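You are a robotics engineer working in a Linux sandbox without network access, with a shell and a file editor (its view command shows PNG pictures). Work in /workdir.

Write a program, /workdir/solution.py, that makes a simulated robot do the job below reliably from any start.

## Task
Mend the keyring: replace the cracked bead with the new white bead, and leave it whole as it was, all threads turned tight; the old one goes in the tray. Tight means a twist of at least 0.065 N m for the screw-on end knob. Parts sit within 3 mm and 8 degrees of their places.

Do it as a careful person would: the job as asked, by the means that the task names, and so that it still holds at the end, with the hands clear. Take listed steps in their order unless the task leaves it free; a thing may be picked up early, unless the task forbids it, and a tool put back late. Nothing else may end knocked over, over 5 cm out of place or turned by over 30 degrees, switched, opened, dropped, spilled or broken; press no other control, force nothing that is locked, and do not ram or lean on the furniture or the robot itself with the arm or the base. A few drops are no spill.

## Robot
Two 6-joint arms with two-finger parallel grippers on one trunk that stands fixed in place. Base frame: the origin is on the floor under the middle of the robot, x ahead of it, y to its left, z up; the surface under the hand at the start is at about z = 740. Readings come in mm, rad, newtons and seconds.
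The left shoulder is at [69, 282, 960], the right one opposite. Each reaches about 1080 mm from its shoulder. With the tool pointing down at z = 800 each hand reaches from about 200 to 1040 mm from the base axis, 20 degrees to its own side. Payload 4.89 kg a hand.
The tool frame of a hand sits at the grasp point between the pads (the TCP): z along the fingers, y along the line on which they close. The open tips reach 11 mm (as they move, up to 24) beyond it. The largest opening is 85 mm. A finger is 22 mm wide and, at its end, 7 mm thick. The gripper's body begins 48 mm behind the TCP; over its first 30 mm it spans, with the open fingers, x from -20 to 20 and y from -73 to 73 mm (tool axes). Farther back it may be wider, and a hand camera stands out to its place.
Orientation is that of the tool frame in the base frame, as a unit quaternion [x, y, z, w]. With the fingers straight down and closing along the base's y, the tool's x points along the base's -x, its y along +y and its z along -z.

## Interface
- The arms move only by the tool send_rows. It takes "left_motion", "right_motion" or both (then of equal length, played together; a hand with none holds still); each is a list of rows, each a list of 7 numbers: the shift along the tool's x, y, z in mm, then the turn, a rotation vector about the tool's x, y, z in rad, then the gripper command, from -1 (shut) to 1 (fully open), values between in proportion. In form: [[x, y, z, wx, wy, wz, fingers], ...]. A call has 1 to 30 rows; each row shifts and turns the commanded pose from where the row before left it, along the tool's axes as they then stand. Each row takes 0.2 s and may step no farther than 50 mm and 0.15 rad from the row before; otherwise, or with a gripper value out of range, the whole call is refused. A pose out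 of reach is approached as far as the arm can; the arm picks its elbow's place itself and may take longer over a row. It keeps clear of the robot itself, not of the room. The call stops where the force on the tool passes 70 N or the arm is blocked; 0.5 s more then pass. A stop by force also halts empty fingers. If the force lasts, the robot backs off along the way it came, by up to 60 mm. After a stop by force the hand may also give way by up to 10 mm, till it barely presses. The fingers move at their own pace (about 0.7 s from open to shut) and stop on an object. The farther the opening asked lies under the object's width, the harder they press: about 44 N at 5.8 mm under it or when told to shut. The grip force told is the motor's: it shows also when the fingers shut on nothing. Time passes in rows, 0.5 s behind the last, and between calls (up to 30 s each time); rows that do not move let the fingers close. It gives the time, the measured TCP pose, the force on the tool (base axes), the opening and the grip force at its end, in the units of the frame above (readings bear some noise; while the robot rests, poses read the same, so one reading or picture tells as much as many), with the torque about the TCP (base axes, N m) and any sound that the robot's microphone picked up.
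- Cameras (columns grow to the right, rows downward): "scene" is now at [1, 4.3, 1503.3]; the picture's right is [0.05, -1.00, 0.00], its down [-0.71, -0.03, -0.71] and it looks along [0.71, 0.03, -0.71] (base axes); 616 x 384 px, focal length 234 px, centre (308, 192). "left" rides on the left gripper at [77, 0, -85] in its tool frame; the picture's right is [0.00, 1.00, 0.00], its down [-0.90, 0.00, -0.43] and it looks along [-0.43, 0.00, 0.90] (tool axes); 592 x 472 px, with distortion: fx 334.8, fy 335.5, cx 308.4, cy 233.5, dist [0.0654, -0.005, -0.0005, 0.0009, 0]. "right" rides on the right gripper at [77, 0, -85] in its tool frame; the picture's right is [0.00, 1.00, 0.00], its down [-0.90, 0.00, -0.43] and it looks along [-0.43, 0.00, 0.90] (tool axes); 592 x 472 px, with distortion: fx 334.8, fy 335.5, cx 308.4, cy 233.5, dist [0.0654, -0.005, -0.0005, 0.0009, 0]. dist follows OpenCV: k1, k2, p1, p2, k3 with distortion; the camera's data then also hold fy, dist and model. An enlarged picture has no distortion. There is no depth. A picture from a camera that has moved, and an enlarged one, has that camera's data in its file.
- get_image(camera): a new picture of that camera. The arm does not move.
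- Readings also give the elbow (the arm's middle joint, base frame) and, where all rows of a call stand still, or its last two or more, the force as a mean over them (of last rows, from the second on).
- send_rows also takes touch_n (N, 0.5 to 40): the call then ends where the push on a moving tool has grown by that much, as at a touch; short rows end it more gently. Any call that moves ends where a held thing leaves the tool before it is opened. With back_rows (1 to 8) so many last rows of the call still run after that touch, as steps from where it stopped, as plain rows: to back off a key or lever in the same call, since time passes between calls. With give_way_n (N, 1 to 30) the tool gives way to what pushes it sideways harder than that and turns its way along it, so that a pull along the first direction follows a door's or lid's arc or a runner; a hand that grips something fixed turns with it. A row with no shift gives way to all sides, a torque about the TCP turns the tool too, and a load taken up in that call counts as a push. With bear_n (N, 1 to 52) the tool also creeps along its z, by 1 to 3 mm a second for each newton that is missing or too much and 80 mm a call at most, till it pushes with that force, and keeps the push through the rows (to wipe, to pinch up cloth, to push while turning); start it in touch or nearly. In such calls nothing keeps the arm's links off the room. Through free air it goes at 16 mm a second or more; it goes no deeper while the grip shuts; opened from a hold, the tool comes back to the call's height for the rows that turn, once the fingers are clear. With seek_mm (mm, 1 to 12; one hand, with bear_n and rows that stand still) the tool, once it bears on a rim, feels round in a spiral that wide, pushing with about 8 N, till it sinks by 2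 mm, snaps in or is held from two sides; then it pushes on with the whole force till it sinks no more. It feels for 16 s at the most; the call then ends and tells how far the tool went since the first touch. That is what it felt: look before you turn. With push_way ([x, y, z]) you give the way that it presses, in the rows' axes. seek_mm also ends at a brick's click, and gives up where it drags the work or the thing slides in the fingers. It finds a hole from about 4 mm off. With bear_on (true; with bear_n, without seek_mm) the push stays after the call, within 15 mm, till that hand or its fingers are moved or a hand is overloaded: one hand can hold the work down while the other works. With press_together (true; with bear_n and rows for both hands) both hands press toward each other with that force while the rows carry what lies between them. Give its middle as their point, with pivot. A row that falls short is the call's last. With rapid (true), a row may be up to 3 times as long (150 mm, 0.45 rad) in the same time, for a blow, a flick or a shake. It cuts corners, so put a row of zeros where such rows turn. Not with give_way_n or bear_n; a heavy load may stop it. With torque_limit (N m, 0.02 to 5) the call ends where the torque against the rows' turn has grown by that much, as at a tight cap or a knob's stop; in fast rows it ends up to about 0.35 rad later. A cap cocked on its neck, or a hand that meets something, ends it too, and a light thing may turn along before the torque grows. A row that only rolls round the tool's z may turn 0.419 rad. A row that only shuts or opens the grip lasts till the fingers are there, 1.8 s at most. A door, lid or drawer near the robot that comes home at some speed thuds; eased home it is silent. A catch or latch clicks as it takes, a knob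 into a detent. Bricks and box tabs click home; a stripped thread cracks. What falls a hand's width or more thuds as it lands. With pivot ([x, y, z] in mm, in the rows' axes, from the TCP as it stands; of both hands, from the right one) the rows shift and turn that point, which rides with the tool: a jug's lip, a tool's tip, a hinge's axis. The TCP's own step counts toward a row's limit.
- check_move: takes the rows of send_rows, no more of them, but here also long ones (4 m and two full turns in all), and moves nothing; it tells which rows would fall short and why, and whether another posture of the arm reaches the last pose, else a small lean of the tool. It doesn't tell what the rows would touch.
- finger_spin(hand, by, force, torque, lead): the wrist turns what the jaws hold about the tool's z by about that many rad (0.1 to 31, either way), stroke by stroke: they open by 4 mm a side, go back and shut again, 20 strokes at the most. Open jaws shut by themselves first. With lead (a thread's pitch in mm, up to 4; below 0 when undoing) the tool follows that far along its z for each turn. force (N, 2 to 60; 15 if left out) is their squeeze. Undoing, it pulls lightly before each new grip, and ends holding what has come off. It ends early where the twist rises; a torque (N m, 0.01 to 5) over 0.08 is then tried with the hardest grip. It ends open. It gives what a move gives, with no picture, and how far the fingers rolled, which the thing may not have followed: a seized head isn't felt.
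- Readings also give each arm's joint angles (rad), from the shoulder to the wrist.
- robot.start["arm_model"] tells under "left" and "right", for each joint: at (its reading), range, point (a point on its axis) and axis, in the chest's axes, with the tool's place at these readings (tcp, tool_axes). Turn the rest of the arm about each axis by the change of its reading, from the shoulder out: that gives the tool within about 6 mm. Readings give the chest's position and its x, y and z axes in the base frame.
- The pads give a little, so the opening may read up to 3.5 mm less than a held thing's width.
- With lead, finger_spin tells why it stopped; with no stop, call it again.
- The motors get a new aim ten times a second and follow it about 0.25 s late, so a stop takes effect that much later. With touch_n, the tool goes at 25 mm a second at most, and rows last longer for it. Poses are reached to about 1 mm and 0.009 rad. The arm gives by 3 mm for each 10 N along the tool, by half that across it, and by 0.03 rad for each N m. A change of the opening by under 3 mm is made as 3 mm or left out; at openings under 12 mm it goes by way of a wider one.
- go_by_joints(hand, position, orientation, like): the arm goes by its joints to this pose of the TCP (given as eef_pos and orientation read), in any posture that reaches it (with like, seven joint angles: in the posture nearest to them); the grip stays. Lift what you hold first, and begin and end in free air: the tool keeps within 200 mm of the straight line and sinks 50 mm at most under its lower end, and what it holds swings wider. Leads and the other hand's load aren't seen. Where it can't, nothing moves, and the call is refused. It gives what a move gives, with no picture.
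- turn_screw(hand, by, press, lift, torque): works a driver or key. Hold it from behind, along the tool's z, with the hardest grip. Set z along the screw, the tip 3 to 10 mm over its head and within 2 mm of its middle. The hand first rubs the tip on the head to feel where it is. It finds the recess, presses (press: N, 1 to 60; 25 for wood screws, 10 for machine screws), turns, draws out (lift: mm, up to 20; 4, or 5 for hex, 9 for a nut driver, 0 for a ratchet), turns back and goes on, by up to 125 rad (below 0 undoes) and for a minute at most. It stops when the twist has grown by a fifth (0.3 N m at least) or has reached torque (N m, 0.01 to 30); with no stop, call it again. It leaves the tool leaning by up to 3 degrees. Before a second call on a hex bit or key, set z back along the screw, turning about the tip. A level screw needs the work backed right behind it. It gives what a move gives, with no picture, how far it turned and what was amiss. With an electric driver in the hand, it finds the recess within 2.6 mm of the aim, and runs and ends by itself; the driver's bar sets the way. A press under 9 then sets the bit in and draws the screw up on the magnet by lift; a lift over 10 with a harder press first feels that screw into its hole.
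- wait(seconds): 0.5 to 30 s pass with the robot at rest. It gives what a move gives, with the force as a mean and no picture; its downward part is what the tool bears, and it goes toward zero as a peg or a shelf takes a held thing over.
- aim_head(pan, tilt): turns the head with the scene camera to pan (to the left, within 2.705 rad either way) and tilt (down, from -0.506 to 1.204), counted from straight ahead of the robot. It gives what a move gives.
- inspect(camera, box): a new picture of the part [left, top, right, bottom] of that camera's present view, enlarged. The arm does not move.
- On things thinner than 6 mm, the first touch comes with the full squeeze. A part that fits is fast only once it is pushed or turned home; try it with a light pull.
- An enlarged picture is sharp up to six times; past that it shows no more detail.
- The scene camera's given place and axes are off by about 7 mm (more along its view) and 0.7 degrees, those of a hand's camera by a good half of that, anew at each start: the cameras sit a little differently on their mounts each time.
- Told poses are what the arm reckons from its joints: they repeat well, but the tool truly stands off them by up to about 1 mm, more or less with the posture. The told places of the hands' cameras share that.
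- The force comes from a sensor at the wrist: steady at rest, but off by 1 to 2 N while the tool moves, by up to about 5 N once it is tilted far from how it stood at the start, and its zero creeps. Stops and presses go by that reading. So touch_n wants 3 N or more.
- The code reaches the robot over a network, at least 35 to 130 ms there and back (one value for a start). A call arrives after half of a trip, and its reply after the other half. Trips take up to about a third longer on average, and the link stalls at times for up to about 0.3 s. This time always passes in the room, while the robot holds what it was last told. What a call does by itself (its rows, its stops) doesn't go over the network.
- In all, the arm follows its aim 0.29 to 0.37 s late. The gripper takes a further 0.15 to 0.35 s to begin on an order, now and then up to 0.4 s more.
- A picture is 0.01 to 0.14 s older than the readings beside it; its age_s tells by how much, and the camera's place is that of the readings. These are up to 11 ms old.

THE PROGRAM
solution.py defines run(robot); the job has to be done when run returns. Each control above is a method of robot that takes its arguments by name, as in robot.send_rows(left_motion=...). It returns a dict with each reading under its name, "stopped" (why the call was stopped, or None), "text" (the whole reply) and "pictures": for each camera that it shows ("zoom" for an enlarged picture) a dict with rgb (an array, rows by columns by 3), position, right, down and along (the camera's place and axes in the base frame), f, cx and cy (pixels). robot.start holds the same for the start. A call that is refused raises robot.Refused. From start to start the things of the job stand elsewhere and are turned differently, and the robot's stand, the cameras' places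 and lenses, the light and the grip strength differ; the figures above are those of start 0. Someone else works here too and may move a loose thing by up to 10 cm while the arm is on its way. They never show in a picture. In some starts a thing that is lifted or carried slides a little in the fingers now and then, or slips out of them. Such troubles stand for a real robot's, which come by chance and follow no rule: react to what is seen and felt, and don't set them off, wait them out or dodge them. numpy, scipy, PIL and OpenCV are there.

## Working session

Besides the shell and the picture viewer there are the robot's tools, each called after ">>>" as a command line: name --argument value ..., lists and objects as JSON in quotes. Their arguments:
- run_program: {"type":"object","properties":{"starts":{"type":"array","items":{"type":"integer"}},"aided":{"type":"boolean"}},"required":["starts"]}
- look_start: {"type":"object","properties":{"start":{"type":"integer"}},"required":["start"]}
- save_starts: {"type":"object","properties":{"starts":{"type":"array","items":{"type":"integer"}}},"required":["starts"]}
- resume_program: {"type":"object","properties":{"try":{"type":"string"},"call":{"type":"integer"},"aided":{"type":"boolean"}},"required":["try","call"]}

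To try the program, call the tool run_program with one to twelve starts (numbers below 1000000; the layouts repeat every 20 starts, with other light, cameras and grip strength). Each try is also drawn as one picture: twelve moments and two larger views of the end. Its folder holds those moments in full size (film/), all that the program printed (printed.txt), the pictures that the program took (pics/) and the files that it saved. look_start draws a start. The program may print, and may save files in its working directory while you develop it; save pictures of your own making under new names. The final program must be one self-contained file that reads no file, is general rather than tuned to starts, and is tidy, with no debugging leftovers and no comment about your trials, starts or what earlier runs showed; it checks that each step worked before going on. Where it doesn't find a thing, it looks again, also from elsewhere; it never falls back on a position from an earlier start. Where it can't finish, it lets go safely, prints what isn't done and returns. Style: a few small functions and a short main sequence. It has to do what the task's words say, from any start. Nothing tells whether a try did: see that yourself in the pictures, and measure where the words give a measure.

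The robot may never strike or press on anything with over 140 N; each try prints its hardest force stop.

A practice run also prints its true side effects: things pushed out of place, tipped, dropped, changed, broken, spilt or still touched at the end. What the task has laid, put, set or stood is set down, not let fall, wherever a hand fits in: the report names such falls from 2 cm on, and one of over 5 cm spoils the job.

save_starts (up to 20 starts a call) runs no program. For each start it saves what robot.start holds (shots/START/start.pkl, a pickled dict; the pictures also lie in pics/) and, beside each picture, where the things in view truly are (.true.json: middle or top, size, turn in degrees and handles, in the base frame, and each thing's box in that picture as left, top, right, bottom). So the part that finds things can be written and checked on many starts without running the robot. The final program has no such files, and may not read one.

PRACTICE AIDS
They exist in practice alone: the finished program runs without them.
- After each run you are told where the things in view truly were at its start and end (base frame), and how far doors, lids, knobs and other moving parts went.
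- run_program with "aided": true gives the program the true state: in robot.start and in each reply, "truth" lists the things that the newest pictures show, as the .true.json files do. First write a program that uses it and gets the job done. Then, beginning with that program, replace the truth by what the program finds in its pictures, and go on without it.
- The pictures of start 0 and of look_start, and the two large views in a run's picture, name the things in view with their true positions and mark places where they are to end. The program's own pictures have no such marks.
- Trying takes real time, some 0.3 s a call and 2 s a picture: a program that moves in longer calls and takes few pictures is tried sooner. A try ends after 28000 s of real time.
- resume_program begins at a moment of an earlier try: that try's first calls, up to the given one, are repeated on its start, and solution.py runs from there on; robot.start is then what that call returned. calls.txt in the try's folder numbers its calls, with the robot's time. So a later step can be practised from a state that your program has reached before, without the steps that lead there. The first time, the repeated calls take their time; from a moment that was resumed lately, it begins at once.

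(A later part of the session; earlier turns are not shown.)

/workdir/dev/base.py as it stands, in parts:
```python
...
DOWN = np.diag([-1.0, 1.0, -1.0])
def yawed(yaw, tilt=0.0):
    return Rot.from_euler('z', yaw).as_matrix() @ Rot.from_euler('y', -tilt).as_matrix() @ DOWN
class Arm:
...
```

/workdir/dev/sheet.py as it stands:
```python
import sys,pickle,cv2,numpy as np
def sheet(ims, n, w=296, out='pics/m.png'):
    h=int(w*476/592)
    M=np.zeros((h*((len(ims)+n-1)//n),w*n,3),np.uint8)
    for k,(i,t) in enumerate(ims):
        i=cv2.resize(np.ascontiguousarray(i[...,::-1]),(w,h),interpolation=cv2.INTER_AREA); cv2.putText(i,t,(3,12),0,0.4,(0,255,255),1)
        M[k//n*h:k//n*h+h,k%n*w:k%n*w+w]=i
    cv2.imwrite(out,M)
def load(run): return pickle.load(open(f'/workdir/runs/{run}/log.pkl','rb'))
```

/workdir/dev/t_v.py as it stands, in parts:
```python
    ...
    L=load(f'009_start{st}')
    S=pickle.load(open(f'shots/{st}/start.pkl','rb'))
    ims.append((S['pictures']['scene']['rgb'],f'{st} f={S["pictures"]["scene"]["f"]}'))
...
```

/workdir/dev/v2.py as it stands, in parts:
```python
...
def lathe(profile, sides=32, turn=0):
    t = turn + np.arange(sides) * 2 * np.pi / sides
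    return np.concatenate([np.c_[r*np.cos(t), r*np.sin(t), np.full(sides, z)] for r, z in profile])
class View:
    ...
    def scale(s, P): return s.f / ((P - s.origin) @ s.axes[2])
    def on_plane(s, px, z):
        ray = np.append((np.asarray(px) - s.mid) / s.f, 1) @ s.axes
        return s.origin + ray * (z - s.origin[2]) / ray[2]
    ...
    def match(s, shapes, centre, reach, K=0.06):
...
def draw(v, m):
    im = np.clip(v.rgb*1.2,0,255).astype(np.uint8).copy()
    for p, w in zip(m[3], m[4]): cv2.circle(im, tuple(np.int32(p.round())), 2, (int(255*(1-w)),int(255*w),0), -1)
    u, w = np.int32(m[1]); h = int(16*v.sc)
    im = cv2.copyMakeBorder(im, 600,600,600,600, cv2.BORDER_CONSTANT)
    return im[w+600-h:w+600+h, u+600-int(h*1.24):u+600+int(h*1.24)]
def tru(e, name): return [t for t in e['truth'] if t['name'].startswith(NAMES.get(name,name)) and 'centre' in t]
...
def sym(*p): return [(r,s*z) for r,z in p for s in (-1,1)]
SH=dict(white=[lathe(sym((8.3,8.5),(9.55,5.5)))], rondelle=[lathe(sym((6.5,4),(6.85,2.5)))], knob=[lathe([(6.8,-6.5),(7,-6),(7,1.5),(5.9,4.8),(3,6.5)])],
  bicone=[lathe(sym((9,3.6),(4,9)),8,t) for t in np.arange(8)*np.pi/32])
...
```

```bash
cd /workdir && cat >> dev/v2.py <<'EOF'
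SH['bicone']=[np.r_[lathe(sym((9.05,2.8),(4,9)),8,t),lathe(sym((6.8,6.1)),8,t+np.pi/8)] for t in np.arange(8)*np.pi/32]
SH['tip']=[lathe([(1.25,-5),(1.25,-1.25),(1.05,-0.6),(0.6,-0.15),(0,0)])]
def tone(rgb, blur=1):
    r, g, b = cv2.split(np.log(cv2.GaussianBlur(np.float32(rgb), (0, 0), blur) + 8))
    return np.dstack([b - r, g - (r + b) / 2, (r + g + b) / 3])
COLOURS = dict(gold=lambda a,b,L:(a<-0.45)&(b>0.1), blue=lambda a,b,L:a>0.65, white=lambda a,b,L:(a>0.03)&(a+L/2>0.1)&(abs(b)<0.1))
def spots(v, colour, board, z):
    back = tone(cv2.medianBlur(v.rgb, 71))
    mask = COLOURS[colour](*cv2.split(tone(v.rgb)-back))
    a,b,L = cv2.split(back-board)
    mask &= (a<0.1)&(abs(b)<0.15)&(L>-0.8)
    share = cv2.GaussianBlur(np.float32(mask),(0,0),4); out=[]
    while len(out)<8:
        _, top, _, px = cv2.minMaxLoc(share)
        if top<0.5: break
        out.append((top,px,v.on_plane(px,z))); cv2.circle(share,px,20,0,-1)
    return out, mask
EOF
cat > dev/t_w.py <<'EOF'
from v2 import *
FIX=pickle.load(open('dev/fix.pkl','rb'))
ims=[]; tips=[]
for st in range(12):
  L=load(f'009_start{st}'); board=np.median(tone(L[2]['pic']['rgb']).reshape(-1,3),0); txt=''
  for n,e in enumerate([e for e in L if e['tag']=='survey'][:2]):
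    v=View(e['pic'],FIX[st]); im=v.rgb.copy()
    for col,names,c in (('white',['white'],(255,0,255)),('gold',['knob','rondelle','yellow'],(255,0,0)),('blue',['bicone'],(0,255,255))):
        out,mask=spots(v,col,board,757); im[mask]=c
        T=[t['centre'] for k in names for t in tru(e,k) if t['centre'][2]<770]
        txt+=f' {col[0]}:'+','.join(f'{top:.1f}'+('*%.0f'%d if (d:=min([np.hypot(*(P-t)[:2]) for t in T]+[99]))<12 else '') for top,px,P in out)
        for top,px,P in out: cv2.circle(im,px,20,c,1)
    if n==1 or st==5: ims.append((im,str(st)))
  print(st,txt)
  for e in L:
    if e['tag'].startswith(('aim','bar')):
        v=View(e['pic'],FIX[st]); c=np.array([*tru(e,'keyring bar')[0]['centre'][:2],858]); m=v.match(SH['tip'],c,5); v.sc=v.scale(c)/2
        tips.append((m[0],draw(v,m),f'{st} {e["tag"]}'))
sheet(ims,4,w=400)
tips.sort(key=lambda x:x[0]); print(np.array([t[0] for t in tips]).round(2))
sheet([(t[1],t[2]) for t in tips[:30]+tips[30::4][:20]],10,w=150,out='pics/n.png')
EOF
python3 dev/t_w.py
```

```text
0  w:1.0,1.0,1.0,1.0,1.0,1.0,1.0,1.0 g:1.0 b: w:1.0,1.0,1.0,1.0,1.0,1.0,1.0,1.0 g:0.9*2,0.9*3,0.7*3 b:0.9*3
1  w:1.0,1.0,1.0,1.0,1.0,1.0,1.0,1.0 g:1.0 b:0.5 w:1.0,1.0,1.0,1.0,1.0,1.0,1.0,1.0 g:0.9*1,0.9*2,0.7*6 b:1.0*2
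2  w:1.0,1.0,1.0,1.0,1.0,1.0,1.0,1.0 g:1.0 b: w:1.0,1.0,1.0,1.0,1.0,1.0,1.0,1.0 g:0.9*6,0.9*2,0.8*2 b:1.0*2
3  w:1.0,1.0,1.0,1.0,1.0,1.0,1.0,1.0 g:0.9 b:0.5 w:1.0,1.0,1.0,1.0,1.0,1.0,1.0*4,1.0 g:0.9*2,0.7*2,0.6*6 b:1.0*0
4  w:1.0,1.0,1.0,1.0,1.0,1.0,1.0,1.0 g:1.0 b: w:1.0,1.0,1.0,1.0,1.0,1.0,1.0,1.0 g:0.9*1,0.8*2 b:0.9*2
5  w:1.0,1.0,1.0,1.0,1.0,1.0,1.0,1.0 g:1.0,0.6*4 b:
6  w:1.0,1.0,1.0,1.0,1.0,1.0,1.0,1.0 g:0.9 b: w:1.0,1.0,1.0,1.0,1.0,1.0,1.0,1.0 g:0.9*7,0.9*4,0.8*3,0.6*6 b:0.9*2
7  w:1.0,1.0,1.0,1.0,1.0,1.0,1.0,1.0 g:1.0 b:0.6 w:1.0,1.0,1.0,1.0,1.0,1.0,1.0,1.0 g:0.9*2,0.9*1,0.7*6,0.7*6 b:1.0*3
8  w:1.0,1.0,1.0,1.0,1.0,1.0,1.0,1.0 g:1.0 b:0.6 w:1.0,1.0,1.0,1.0,1.0,1.0,1.0,1.0 g:0.9*3,0.9*3,0.8*6,0.6*7 b:1.0*3
9  w:1.0,1.0,1.0,1.0,1.0,1.0,1.0,1.0 g:1.0 b:0.5,0.5 w:1.0,1.0,1.0,1.0,1.0,1.0,1.0,1.0 g:0.9*2,0.8*2,0.7*6,0.5*6 b:1.0*2,0.7
10  w:1.0,1.0,1.0,1.0,1.0,1.0,1.0,1.0 g:1.0 b:0.6 w:1.0,1.0,1.0,1.0,1.0,1.0,1.0,1.0 g:0.9*2,0.8*3,0.7*6,0.7*7 b:1.0*1
11  w:1.0,1.0,1.0,1.0,1.0,1.0,1.0,1.0 g:0.8 b:0.6 w:1.0,1.0,1.0,1.0,1.0,1.0,1.0,1.0 g:0.9*3,0.8*2,0.7*5,0.6*7 b:1.0*3
[0.47 0.48 0.48 0.49 0.49 0.5  0.5  0.51 0.52 0.52 0.53 0.53 0.55 0.56 0.56 0.56 0.56 0.57 0.57 0.57 0.57 0.57 0.58 0.58 0.58 0.58 0.58 0.58 0.58 0.58 0.58 0.58 0.58 0.59 0.59 0.59 0.59 0.59 0.59
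 0.59 0.59 0.59 0.59 0.6  0.6  0.6  0.6  0.6  0.6  0.6  0.61 0.61 0.61 0.61 0.61 0.61 0.61 0.61 0.61 0.61 0.62 0.62 0.62 0.62 0.62 0.62 0.63 0.63 0.63 0.63 0.63 0.63 0.63 0.63 0.63 0.63 0.63 0.63
 0.63 0.63 0.64 0.64 0.64 0.64 0.64 0.64 0.64 0.64 0.64 0.64 0.65 0.65 0.65 0.65 0.65 0.65 0.65 0.65 0.65 0.65 0.66 0.67 0.67 0.67 0.68 0.68 0.72 0.72 0.72 0.73]
```

View /workdir/pics/m.png

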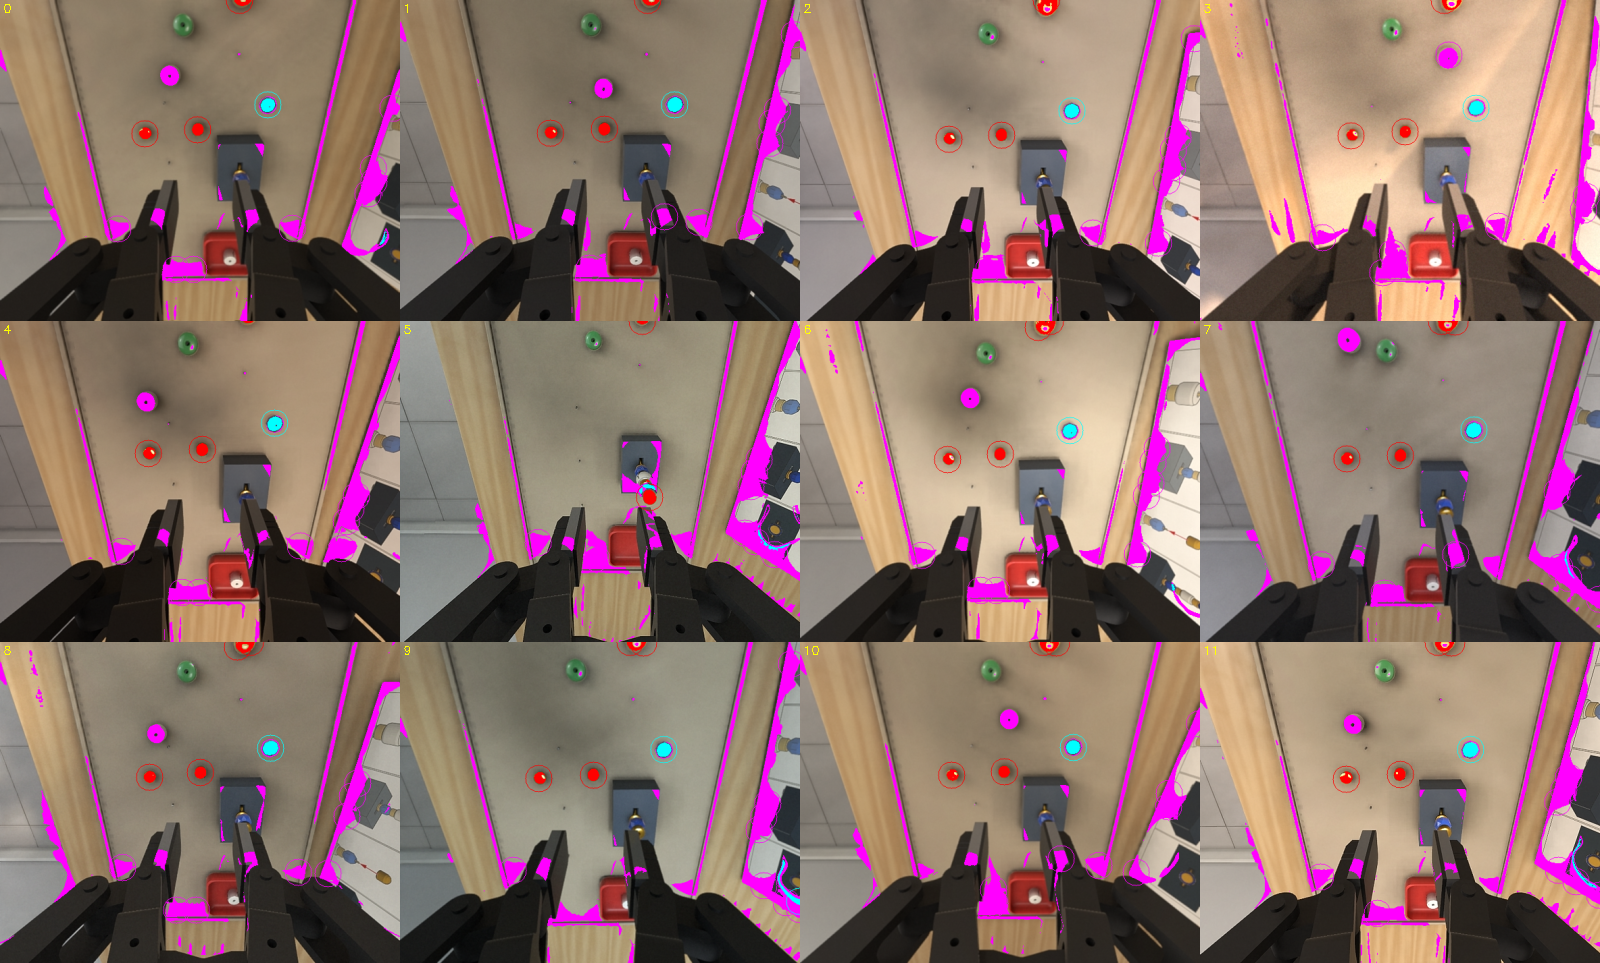

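View /workdir/pics/n.png

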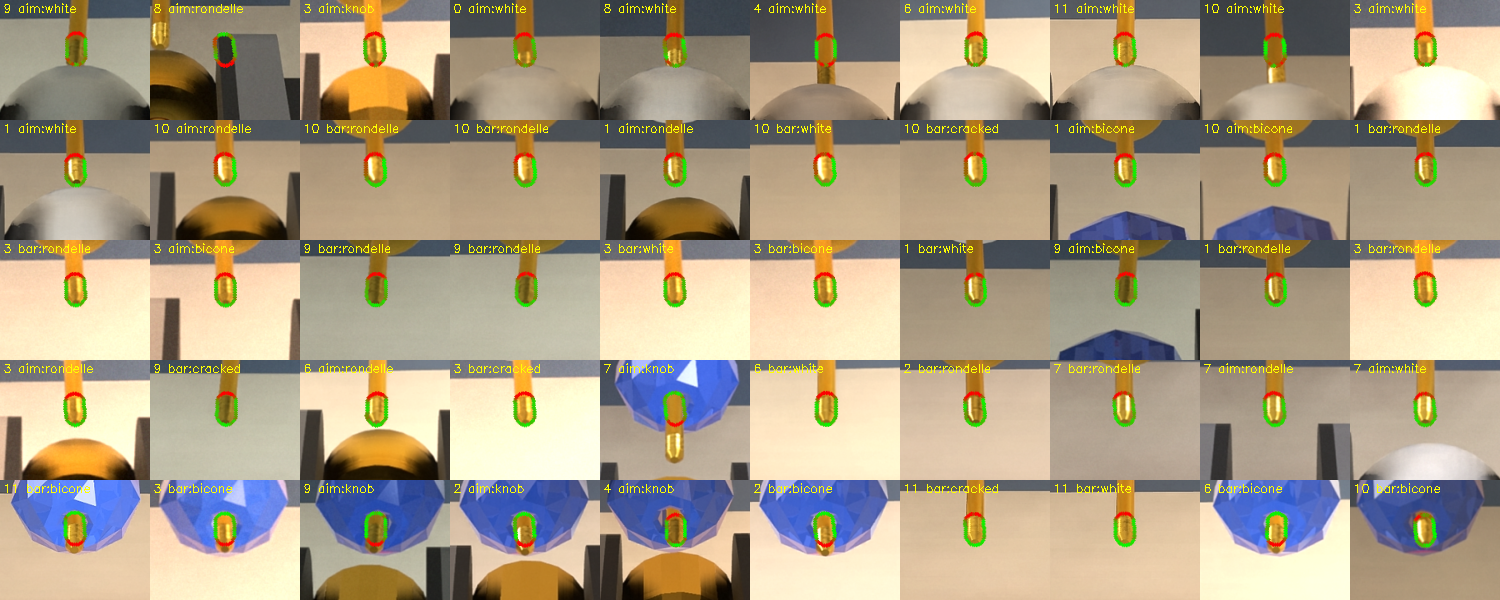

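```bash
cd /workdir && cat runs/009_start5/out.txt | cut -c1-170; grep -A3 "^enter knob" runs/009_start{0,1,6,10}/out.txt | cut -c1-190; python3 -c "
import sys; sys.path.insert(0,'dev')
from sheet import *
L=load('009_start6'); print(L[2]['keys'])
S=pickle.load(open('shots/0/start.pkl','rb')); print(list(S)); m=S['arm_model']
for h in m: print(h, m[h] if not isinstance(m[h],dict) else {k:(v if k!='joints' else v[-1]) for k,v in m[h].items()})
"; head -1 runs/009_start6/out.txt; grep -c "^stroke" runs/009_start*/out.txt
```

```text
mid 0.389 ["right joints allow a turn about the tool's z of: [2.618, -3.316]"]
stroke knob 23.6 [802.1  52.  877.8] [ 0.7 -0.1  0.1] 14.1 28.3 ([802.0, 52.0, 859.0], 0, -39.0) []
stroke knob 34.9 [802.   52.1 878.1] [0.2 0.7 0.4] 13.7 28.7 ([802.0, 52.0, 859.0], 0, -78.0) []
stroke knob 46.3 [802.2  52.3 878.6] [0.4 0.5 0.6] 14.1 29.1 ([802.0, 52.0, 860.0], 0, -117.0) []
stroke knob 57.4 [802.2  52.3 878.8] [0.4 0.1 0.2] 13.7 29.0 ([802.0, 52.0, 860.0], 0, -156.0) []
stroke knob 68.8 [802.1  52.2 879.4] [0.  0.  0.1] 13.7 28.3 ([802.0, 52.0, 861.0], 0, 164.0) []
stroke knob 80.1 [802.   52.2 879.7] [ 0.5 -0.3  0.4] 14.1 29.2 ([802.0, 52.0, 861.0], 0, 125.0) []
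stroke knob 91.4 [802.1  52.1 879.9] [ 0.1 -0.2  0.2] 14.1 28.4 ([802.0, 52.0, 861.0], 0, 85.0) []
stroke knob 102.8 [801.7  51.8 880.2] [0.2 0.5 0.4] 14.1 29.0 ([802.0, 52.0, 861.0], 1, 46.0) []
stroke knob 114.1 [801.7  52.3 881.5] [0.6 0.1 0. ] 14.1 28.7 ([802.0, 52.0, 863.0], 0, 8.0) []
unscrewed knob 114.1 [801.7  52.3 881.5] [0.6 0.1 0. ] 14.1 28.7 ([802.0, 52.0, 863.0], 0, 8.0) []
pulled knob 115.7 [801.5  52.2 893. ] [ 0.4  0.  -0.3] 14.1 29.1 ([802.0, 52.0, 874.0], 0, 8.0) []
Traceback (most recent call last):
  File "solution.py", line 160, in run
    try: run0(robot)
         ~~~~^^^^^^^
  File "solution.py", line 113, in run0
    if truth(a.r, 'keyring bar')[0]['centre'][2] > 807: print('NOT OFF'); return
       ~~~~~~~~~~~~~~~~~~~~~~~~~^^^
IndexError: list index out of range
runs/009_start0/out.txt:enter knob 289.7 [751.8   2.5 879.4] [-0.4  0.1  2.1] 14.0 25.7 ([752.0, 2.0, 861.0], 0, -173.0) []
runs/009_start0/out.txt-      [('keyring b', [752.0, 2.0, 805.0], 1.0, 0)]
runs/009_start0/out.txt-seated knob 289.7 [751.8   2.5 879.4] [-0.4  0.1  2.1] 14.0 25.7 ([752.0, 2.0, 861.0], 0, -173.0) []
runs/009_start0/out.txt-stroke knob 300.9 [751.4   3.  878.8] [0.3 0.  0.3] 14.0 43.8 ([752.0, 3.0, 861.0], 1, -133.0) []
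--
runs/009_start1/out.txt:enter knob 314.2 [801.7  52.4 879.5] [-0.4  0.3  1.6] 14.0 18.6 ([802.0, 52.0, 861.0], 0, -173.0) []
runs/009_start1/out.txt-      [('keyring b', [802.0, 52.0, 805.0], 2.0, 0)]
runs/009_start1/out.txt-seated knob 314.2 [801.7  52.4 879.5] [-0.4  0.3  1.6] 14.0 18.6 ([802.0, 52.0, 861.0], 0, -173.0) []
runs/009_start1/out.txt-stroke knob 325.7 [802.4  52.7 879.7] [-0.2 -0.3 -0.1] 14.0 40.5 ([802.0, 52.0, 861.0], 0, -133.0) []
--
runs/009_start6/out.txt:enter knob 289.5 [852.1  52.  879.5] [0.2 1.5 2.3] 14.1 13.0 ([852.0, 52.0, 861.0], 0, -134.0) []
runs/009_start6/out.txt-      [('keyring b', [852.0, 52.0, 805.0], 3.0, 0)]
runs/009_start6/out.txt-seated knob 289.5 [852.1  52.  879.5] [0.2 1.5 2.3] 14.1 13.0 ([852.0, 52.0, 861.0], 0, -134.0) []
runs/009_start6/out.txt-stroke knob 299.8 [852.2  51.5 878.8] [-0.6  0.9 -0.9] 14.1 30.0 ([853.0, 52.0, 861.0], 0, -95.0) []
--
runs/009_start10/out.txt:enter knob 296.5 [802.3  52.1 878.7] [0.2 0.1 0.4] 14.0 18.7 ([803.0, 52.0, 861.0], 0, -174.0) []
runs/009_start10/out.txt-      [('keyring b', [803.0, 52.0, 805.0], 2.0, 0)]
runs/009_start10/out.txt-seated knob 296.5 [802.3  52.1 878.7] [0.2 0.1 0.4] 14.0 18.7 ([803.0, 52.0, 861.0], 0, -174.0) []
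runs/009_start10/out.txt-stroke knob 307.8 [802.5  51.8 878.4] [-0.6 -0.6 -0.3] 14.0 29.5 ([803.0, 52.0, 861.0], 0, -135.0) []
['stopped', 'text', '2.29 times; it has an f, cx and cy of its own', 'truth', 'pictures']
['stopped', 'text', 't', 'left_eef_pos', 'left_orientation', 'left_force', 'left_torque', 'left_finger_gap', 'left_grasp_force', 'left_joint angles', 'left_elbow', 'right_eef_pos', 'right_orientation', 'right_force', 'right_torque', 'right_finger_gap', 'right_grasp_force', 'right_joint angles', 'right_elbow', 'chest position', 'chest axes', 'head pan, tilt', 'pictures', 'arm_model']
left {'at': [-0.06824, 0.15341, 0.0, 1.69786, 1.85284, 1.57097, -0.06877], 'range': [[-2.96706, 2.96706], [-1.65806, 1.95477], [0.0, 0.0], [0.03491, 2.86234], [-1.15192, 4.76475], [-2.96706, 2.96706], [-3.05433, 3.05433]], 'point': [[60.0, 420.0, 0.0], [69.4, 282.3, 0.0], [69.4, 282.3, 0.0], [125.3, 417.4, 420.0], [501.1, 443.2, 311.5], [509.7, 316.5, 311.5], [609.7, 323.3, 211.7]], 'axis': [[0.0, 0.0, -1.0], [-0.0683, 0.9977, 0.0], [0.0, 0.0, 0.0], [-0.0683, 0.9977, 0.0], [0.0683, -0.9977, 0.0], [0.9977, 0.0683, 0.0016], [-0.0016, -0.0003, 1.0]], 'slides': [False, False, False, False, False, False, False], 'tcp': [609.9, 323.4, 69.6], 'tool_axes': [[-1.0, 0.0004, -0.0016], [0.0004, 1.0, 0.0003], [0.0016, 0.0003, -1.0]]}
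right {'at': [0.0843, 0.31748, 0.0, 1.42157, 1.7387, 1.5708, 0.08412], 'range': [[-2.96706, 2.96706], [-1.65806, 1.95477], [0.0, 0.0], [0.03491, 2.86234], [-1.15192, 4.76475], [-2.96706, 2.96706], [-3.05433, 3.05433]], 'point': [[60.0, -420.0, 0.0], [48.4, -282.5, 0.0], [48.4, -282.5, 0.0], [191.6, -401.9, 403.8], [576.7, -369.3, 338.1], [566.0, -242.8, 338.1], [665.6, -234.4, 238.1]], 'axis': [[0.0, 0.0, 1.0], [-0.0841, 0.9965, 0.0], [0.0, 0.0, 0.0], [-0.0841, 0.9965, 0.0], [0.0841, -0.9965, 0.0], [-0.9965, -0.0841, 0.0004], [-0.0003, -0.0001, -1.0]], 'slides': [False, False, False, False, False, False, False], 'tcp': [665.6, -234.4, 96.0], 'tool_axes': [[-1.0, -0.0001, 0.0003], [-0.0001, 1.0, -0.0001], [-0.0003, -0.0001, -1.0]]}
mid -0.34 ["left joints allow a turn about the tool's z of: [3.316, -2.618]"]
runs/009_start0/out.txt:16
runs/009_start1/out.txt:16
runs/009_start10/out.txt:13
runs/009_start11/out.txt:20
runs/009_start2/out.txt:16
runs/009_start3/out.txt:15
runs/009_start4/out.txt:16
runs/009_start5/out.txt:9
runs/009_start6/out.txt:16
runs/009_start7/out.txt:16
runs/009_start8/out.txt:16
runs/009_start9/out.txt:16
```

```bash
cd /workdir && cat > dev/t_s.py <<'EOF'
from v2 import *
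FIX=pickle.load(open('dev/fix.pkl','rb'))
def plane(v,px,z):
    ray=np.c_[(px-v.mid)/v.f,np.ones(len(px))]@v.axes
    return v.origin+ray*(z-v.origin[2])/ray[:,2:]
def patches(v,mask,z):
    out=[]
    for c in cv2.findContours(np.uint8(mask),cv2.RETR_EXTERNAL,cv2.CHAIN_APPROX_NONE)[0]:
        if cv2.contourArea(c)>40: out.append(cv2.minAreaRect(np.float32(plane(v,c[:,0],z)[:,:2])))
    return out
fmt=lambda P,T:[((np.array(c)-T[:2]).round().tolist(),np.round(s).tolist()) for c,s,a in P]
for st in range(20):
    S=pickle.load(open(f'shots/{st}/start.pkl','rb')); v=View(S['pictures']['scene'])
    import json; T=json.load(open(f'shots/{st}/pics/000_scene.true.json')); T=T['things'] if isinstance(T,dict) else T
    T=[t for t in T if t['name']=='tray'][0]; T=np.array(T.get('top') or T['centre'])
    a,b,L=cv2.split(tone(v.rgb)); print(st,fmt(patches(v,(a<-.7)&(b<-.25),764),T),end=' ')
    if st<12:
        e=load(f'009_start{st}')[0]; v=View(e['pic']); t=tone(v.rgb); a,b,L=cv2.split(t); red=np.uint8((a<-.7)&(b<-.25))
        ring=(cv2.dilate(red,np.ones((25,25)))>cv2.dilate(red,np.ones((9,9))))
        board=np.median(t[ring],0); a,b,L=cv2.split(t-board)
        m=cv2.morphologyEx(np.uint8((a>.2)&(L<-.2)),cv2.MORPH_OPEN,np.ones((3,3)))
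        H=T-[150,-5,0]
        P=sorted(patches(v,m,770),key=lambda p:np.hypot(*(p[0]-T[:2])))
        print(board.round(2),fmt(P[:3],H),end='')
    print()
EOF
python3 dev/t_s.py
```

```text
0 [([-5.0, -10.0], [65.0, 78.0])] [-0.23  0.04  4.8 ] [([77.0, -13.0], [18.0, 21.0]), ([-6.0, -12.0], [51.0, 102.0]), ([144.0, 201.0], [111.0, 36.0])]
1 [([12.0, -2.0], [82.0, 66.0])] [-0.23  0.02  4.73] [([95.0, -3.0], [21.0, 19.0]), ([5.0, -5.0], [52.0, 106.0]), ([137.0, 177.0], [94.0, 26.0])]
2 [([-12.0, -9.0], [65.0, 78.0])] [-0.32  0.    5.14] [([69.0, -10.0], [19.0, 19.0]), ([-13.0, -8.0], [100.0, 49.0]), ([139.0, 194.0], [79.0, 20.0])]
3 [([4.0, -7.0], [83.0, 66.0])] [-0.25  0.01  5.18] [([82.0, -7.0], [20.0, 18.0]), ([-1.0, -6.0], [102.0, 50.0]), ([54.0, 206.0], [89.0, 21.0])]
4 [([-3.0, 9.0], [67.0, 81.0])] [-0.32  0.03  5.03] [([80.0, 14.0], [20.0, 20.0]), ([-8.0, 7.0], [102.0, 51.0]), ([140.0, 183.0], [40.0, 114.0])]
5 [([4.0, 7.0], [82.0, 66.0])] [-0.34  0.04  4.88] [([89.0, 10.0], [20.0, 20.0]), ([1.0, 5.0], [105.0, 51.0]), ([126.0, 207.0], [41.0, 116.0])]
6 [([34.0, 8.0], [83.0, 65.0])] [-0.26  0.03  5.12] [([122.0, 9.0], [20.0, 19.0]), ([26.0, 4.0], [106.0, 51.0]), ([174.0, 177.0], [89.0, 19.0])]
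7 [([-5.0, -6.0], [67.0, 81.0])] [-0.24 -0.01  4.83] [([75.0, -3.0], [16.0, 22.0]), ([-10.0, -4.0], [51.0, 104.0]), ([99.0, 177.0], [112.0, 35.0])]
8 [([-7.0, 5.0], [68.0, 83.0])] [-0.21  0.03  4.63] [([69.0, 5.0], [12.0, 11.0]), ([-10.0, 4.0], [51.0, 103.0]), ([160.0, 160.0], [95.0, 28.0])]
9 [([13.0, 26.0], [81.0, 69.0])] [-0.2   0.03  4.97] [([96.0, 24.0], [20.0, 19.0]), ([12.0, 23.0], [102.0, 50.0]), ([229.0, -220.0], [13.0, 81.0])]
10 [([-8.0, 4.0], [70.0, 78.0])] [-0.34  0.02  4.62] [([76.0, 6.0], [20.0, 20.0]), ([-12.0, 2.0], [104.0, 51.0]), ([110.0, 193.0], [43.0, 113.0])]
11 [([26.0, -8.0], [64.0, 80.0])] [-0.3   0.03  4.99] [([103.0, -7.0], [20.0, 18.0]), ([19.0, -7.0], [103.0, 50.0]), ([103.0, 177.0], [112.0, 33.0])]
12 [([6.0, 18.0], [82.0, 62.0])] 
13 [([-28.0, -17.0], [77.0, 67.0])] 
14 [([-20.0, -8.0], [68.0, 83.0])] 
15 [([12.0, 5.0], [78.0, 68.0])] 
16 [([-13.0, 3.0], [68.0, 81.0])] 
17 [([-1.0, 13.0], [66.0, 75.0])] 
18 [([-4.0, 14.0], [61.0, 72.0])] 
19 [([35.0, -12.0], [68.0, 83.0])] 
```

```bash
cd /workdir && cat > dev/e7.py <<'EOF'
def run(robot):
    a = Arm(robot, 'right')
    def chk(p, R):
        r = robot.check_move(right_motion=[[*map(float, a.R.T@(np.array(p)-a.p)), *map(float, Rot.from_matrix(a.R.T@R).as_rotvec()), 1.0]])
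        print(p, {k: v for k, v in r.items()})
    chk([802,52,905], DOWN); chk([830,52,905], DOWN); chk([852,52,905], DOWN); chk([940,47,905], yawed(0.4,0.3)); chk([940,47,905], yawed(0.4,0.6)); chk([700,0,905], yawed(-2.9,0))
EOF
cat dev/base.py dev/e7.py > solution.py
```

```text
(no output)
```

>>> run_program --starts '[1]' --aided true

```text
start 1: the program ran to its end; ended at 1 s after 6 calls; force stops 0; side effects: none; picture: runs/010_start1/film.png
truly, at the start (base frame, mm): keyring bar middle [802.0, 52.0, 805.0], turned 0.0 degrees; large blue bicone middle [802.0, 52.0, 792.0], turned 0.0 degrees; gold rondelle middle [802.0, 52.0, 805.0], turned 0.0 degrees; white bead middle [710.0, 4.0, 756.0], turned 135.0 degrees; gold rondelle middle [802.0, 52.0, 830.0], turned 0.0 degrees; large blue bicone middle [802.0, 52.0, 843.0], turned 0.0 degrees; screw-on end knob middle [802.0, 52.0, 858.0], turned 0.0 degrees; cracked bead middle [802.0, 52.0, 817.0], turned 0.0 degrees; tray top [952.0, 47.0, 752.0], turned 0.0 degrees; keyring leaflet middle [827.0, 298.0, 873.0], turned 4.0 degrees; yellow bead middle [627.0, 47.0, 756.0], turned 0.0 degrees; slotted keyring holder middle [802.0, 52.0, 764.0], turned 0.0 degrees; green bead middle [652.0, -8.0, 756.0], turned 0.0 degrees; mending board middle [802.0, 12.0, 747.0], turned 0.0 degrees
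truly, at the end (base frame, mm): keyring bar middle [802.0, 52.0, 805.0], turned 0.0 degrees; large blue bicone middle [802.0, 52.0, 792.0], turned 0.0 degrees; gold rondelle middle [802.0, 52.0, 805.0], turned 0.0 degrees; white bead middle [710.0, 4.0, 756.0], turned 135.0 degrees; gold rondelle middle [802.0, 52.0, 830.0], turned 0.0 degrees; large blue bicone middle [802.0, 52.0, 843.0], turned 0.0 degrees; screw-on end knob middle [802.0, 52.0, 858.0], turned 0.0 degrees; cracked bead middle [802.0, 52.0, 817.0], turned 0.0 degrees; tray top [952.0, 47.0, 752.0], turned 0.0 degrees; keyring leaflet middle [827.0, 298.0, 873.0], turned 4.0 degrees; yellow bead middle [627.0, 47.0, 756.0], turned 0.0 degrees; slotted keyring holder middle [802.0, 52.0, 764.0], turned 0.0 degrees; green bead middle [652.0, -8.0, 756.0], turned 0.0 degrees; mending board middle [802.0, 12.0, 747.0], turned 0.0 degrees
 765.0]}, {'name': 'mending board', 'centre': [802.0, 12.0, 747.0], 'size': [440.0, 290.0, 14.0], 'yaw': 0.0, 'tilt': 0, 'foot_top_z': [740.0, 754.0]}], 'pictures': {}}
[700, 0, 905] {'stopped': None, 'text': 'right hand would fall short: row 1 (row 1: joint 6 at its end (1 is at the shoulder); short by 24.0 mm and 0.227 rad; another posture of the arm reaches the last pose)', 'right hand would fall short': 'row 1 (row 1: joint 6 at its end (1 is at the shoulder); short by 24.0 mm and 0.227 rad; another posture of the arm reaches the last pose)', 'truth': [{'name': 'keyring bar', 'centre': [802.0, 52.0, 805.0], 'size': [29.0, 14.0, 106.0], 'yaw': 0.0, 'tilt': 0, 'foot_top_z': [752.0, 858.0]}, {'name': 'large blue bicone', 'centre': [802.0, 52.0, 792.0], 'size': [18.0, 18.0, 18.0], 'yaw': 0.0, 'tilt': 0, 'foot_top_z': [783.0, 801.0]}, {'name': 'gold rondelle', 'centre':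 [802.0, 52.0, 805.0], 'size': [14.0, 14.0, 8.0], 'yaw': 0.0, 'tilt': 0, 'foot_top_z': [801.0, 809.0]}, {'name': 'white bead', 'centre': [710.0, 4.0, 756.0], 'size': [19.0, 19.0, 17.0], 'yaw': 135.0, 'tilt': 0, 'foot_top_z': [748.0, 765.0]}, {'name': 'gold rondelle', 'centre': [802.0, 52.0, 830.0], 'size': [14.0, 14.0, 8.0], 'yaw': 0.0, 'tilt': 0, 'foot_top_z': [826.0, 834.0]}, {'name': 'large blue bicone', 'centre': [802.0, 52.0, 843.0], 'size': [18.0, 18.0, 18.0], 'yaw': 0.0, 'tilt': 0, 'foot_top_z': [834.0, 852.0]}, {'name': 'screw-on end knob', 'centre': [802.0, 52.0, 858.0], 'size': [14.0, 14.0, 13.0], 'yaw': 0.0, 'tilt': 0, 'foot_top_z': [852.0, 865.0]}, {'name': 'cracked bead', 'centre': [802.0, 52.0, 817.0], 'size': [19.0, 19.0, 17.0], 'yaw': 0.0, 'tilt': 0, 'foot_top_z': [809.0, 826.0]}, {'name': 'tray', 'top': [952.0, 47.0, 752.0], 'size': [66.0, 66.0], 'yaw': 0.0}, {'name': 'keyring leaflet', 'centre': [827.0, 298.0, 873.0], 'size': [420.0, 193.0, 265.0], 'yaw': 4.0, 'tilt': 0, 'foot_top_z': [740.0, 1005.0]}, {'name': 'yellow bead', 'centre': [627.0, 47.0, 756.0], 'size': [19.0, 19.0, 17.0], 'yaw': 0.0, 'tilt': 0, 'foot_top_z': [748.0, 765.0]}, {'name': 'slotted keyring holder', 'centre': [802.0, 52.0, 764.0], 'size': [75.0, 50.0, 32.0], 'yaw': 0.0, 'tilt': 0, 'foot_top_z': [748.0, 780.0]}, {'name': 'green bead', 'centre': [652.0, -8.0, 756.0], 'size': [19.0, 19.0, 17.0], 'yaw': 0.0, 'tilt': 0, 'foot_top_z': [748.0, 765.0]}, {'name': 'mending board', 'centre': [802.0, 12.0, 747.0], 'size': [440.0, 290.0, 14.0], 'yaw': 0.0, 'tilt': 0, 'foot_top_z': [740.0, 754.0]}], 'pictures': {}}
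```

```bash
cd /workdir && sed "s/'truth.*//" runs/010_start1/printed.txt | cut -c1-330
```

```text
[802, 52, 905] {'stopped': None, 'text': 'every row is in reach', 'every row is in reach': '', 
[830, 52, 905] {'stopped': None, 'text': 'every row is in reach', 'every row is in reach': '', 
[852, 52, 905] {'stopped': None, 'text': 'right hand would fall short: row 1 (row 1: joint 3 at its end (1 is at the shoulder); short by 21.0 mm and 0.0 rad; no clear posture reaches the last pose from here; it does with the tool turned by [0.367, -0.367, 0.0] rad about the base axes)', 'right hand would fall short': 'row 1 (row
[940, 47, 905] {'stopped': None, 'text': 'right hand would fall short: row 1 (row 1: joint 3 at its end (1 is at the shoulder); short by 22.0 mm and 0.017 rad; no clear posture reaches the last pose from here; it does with the tool turned by [0.471, -0.209, 0.105] rad about the base axes)', 'right hand would fall short': 'row 1 
[940, 47, 905] {'stopped': None, 'text': 'every row is in reach', 'every row is in reach': '', 
[700, 0, 905] {'stopped': None, 'text': 'right hand would fall short: row 1 (row 1: joint 6 at its end (1 is at the shoulder); short by 24.0 mm and 0.227 rad; another posture of the arm reaches the last pose)', 'right hand would fall short': 'row 1 (row 1: joint 6 at its end (1 is at the shoulder); short by 24.0 mm and 0.227 rad
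```

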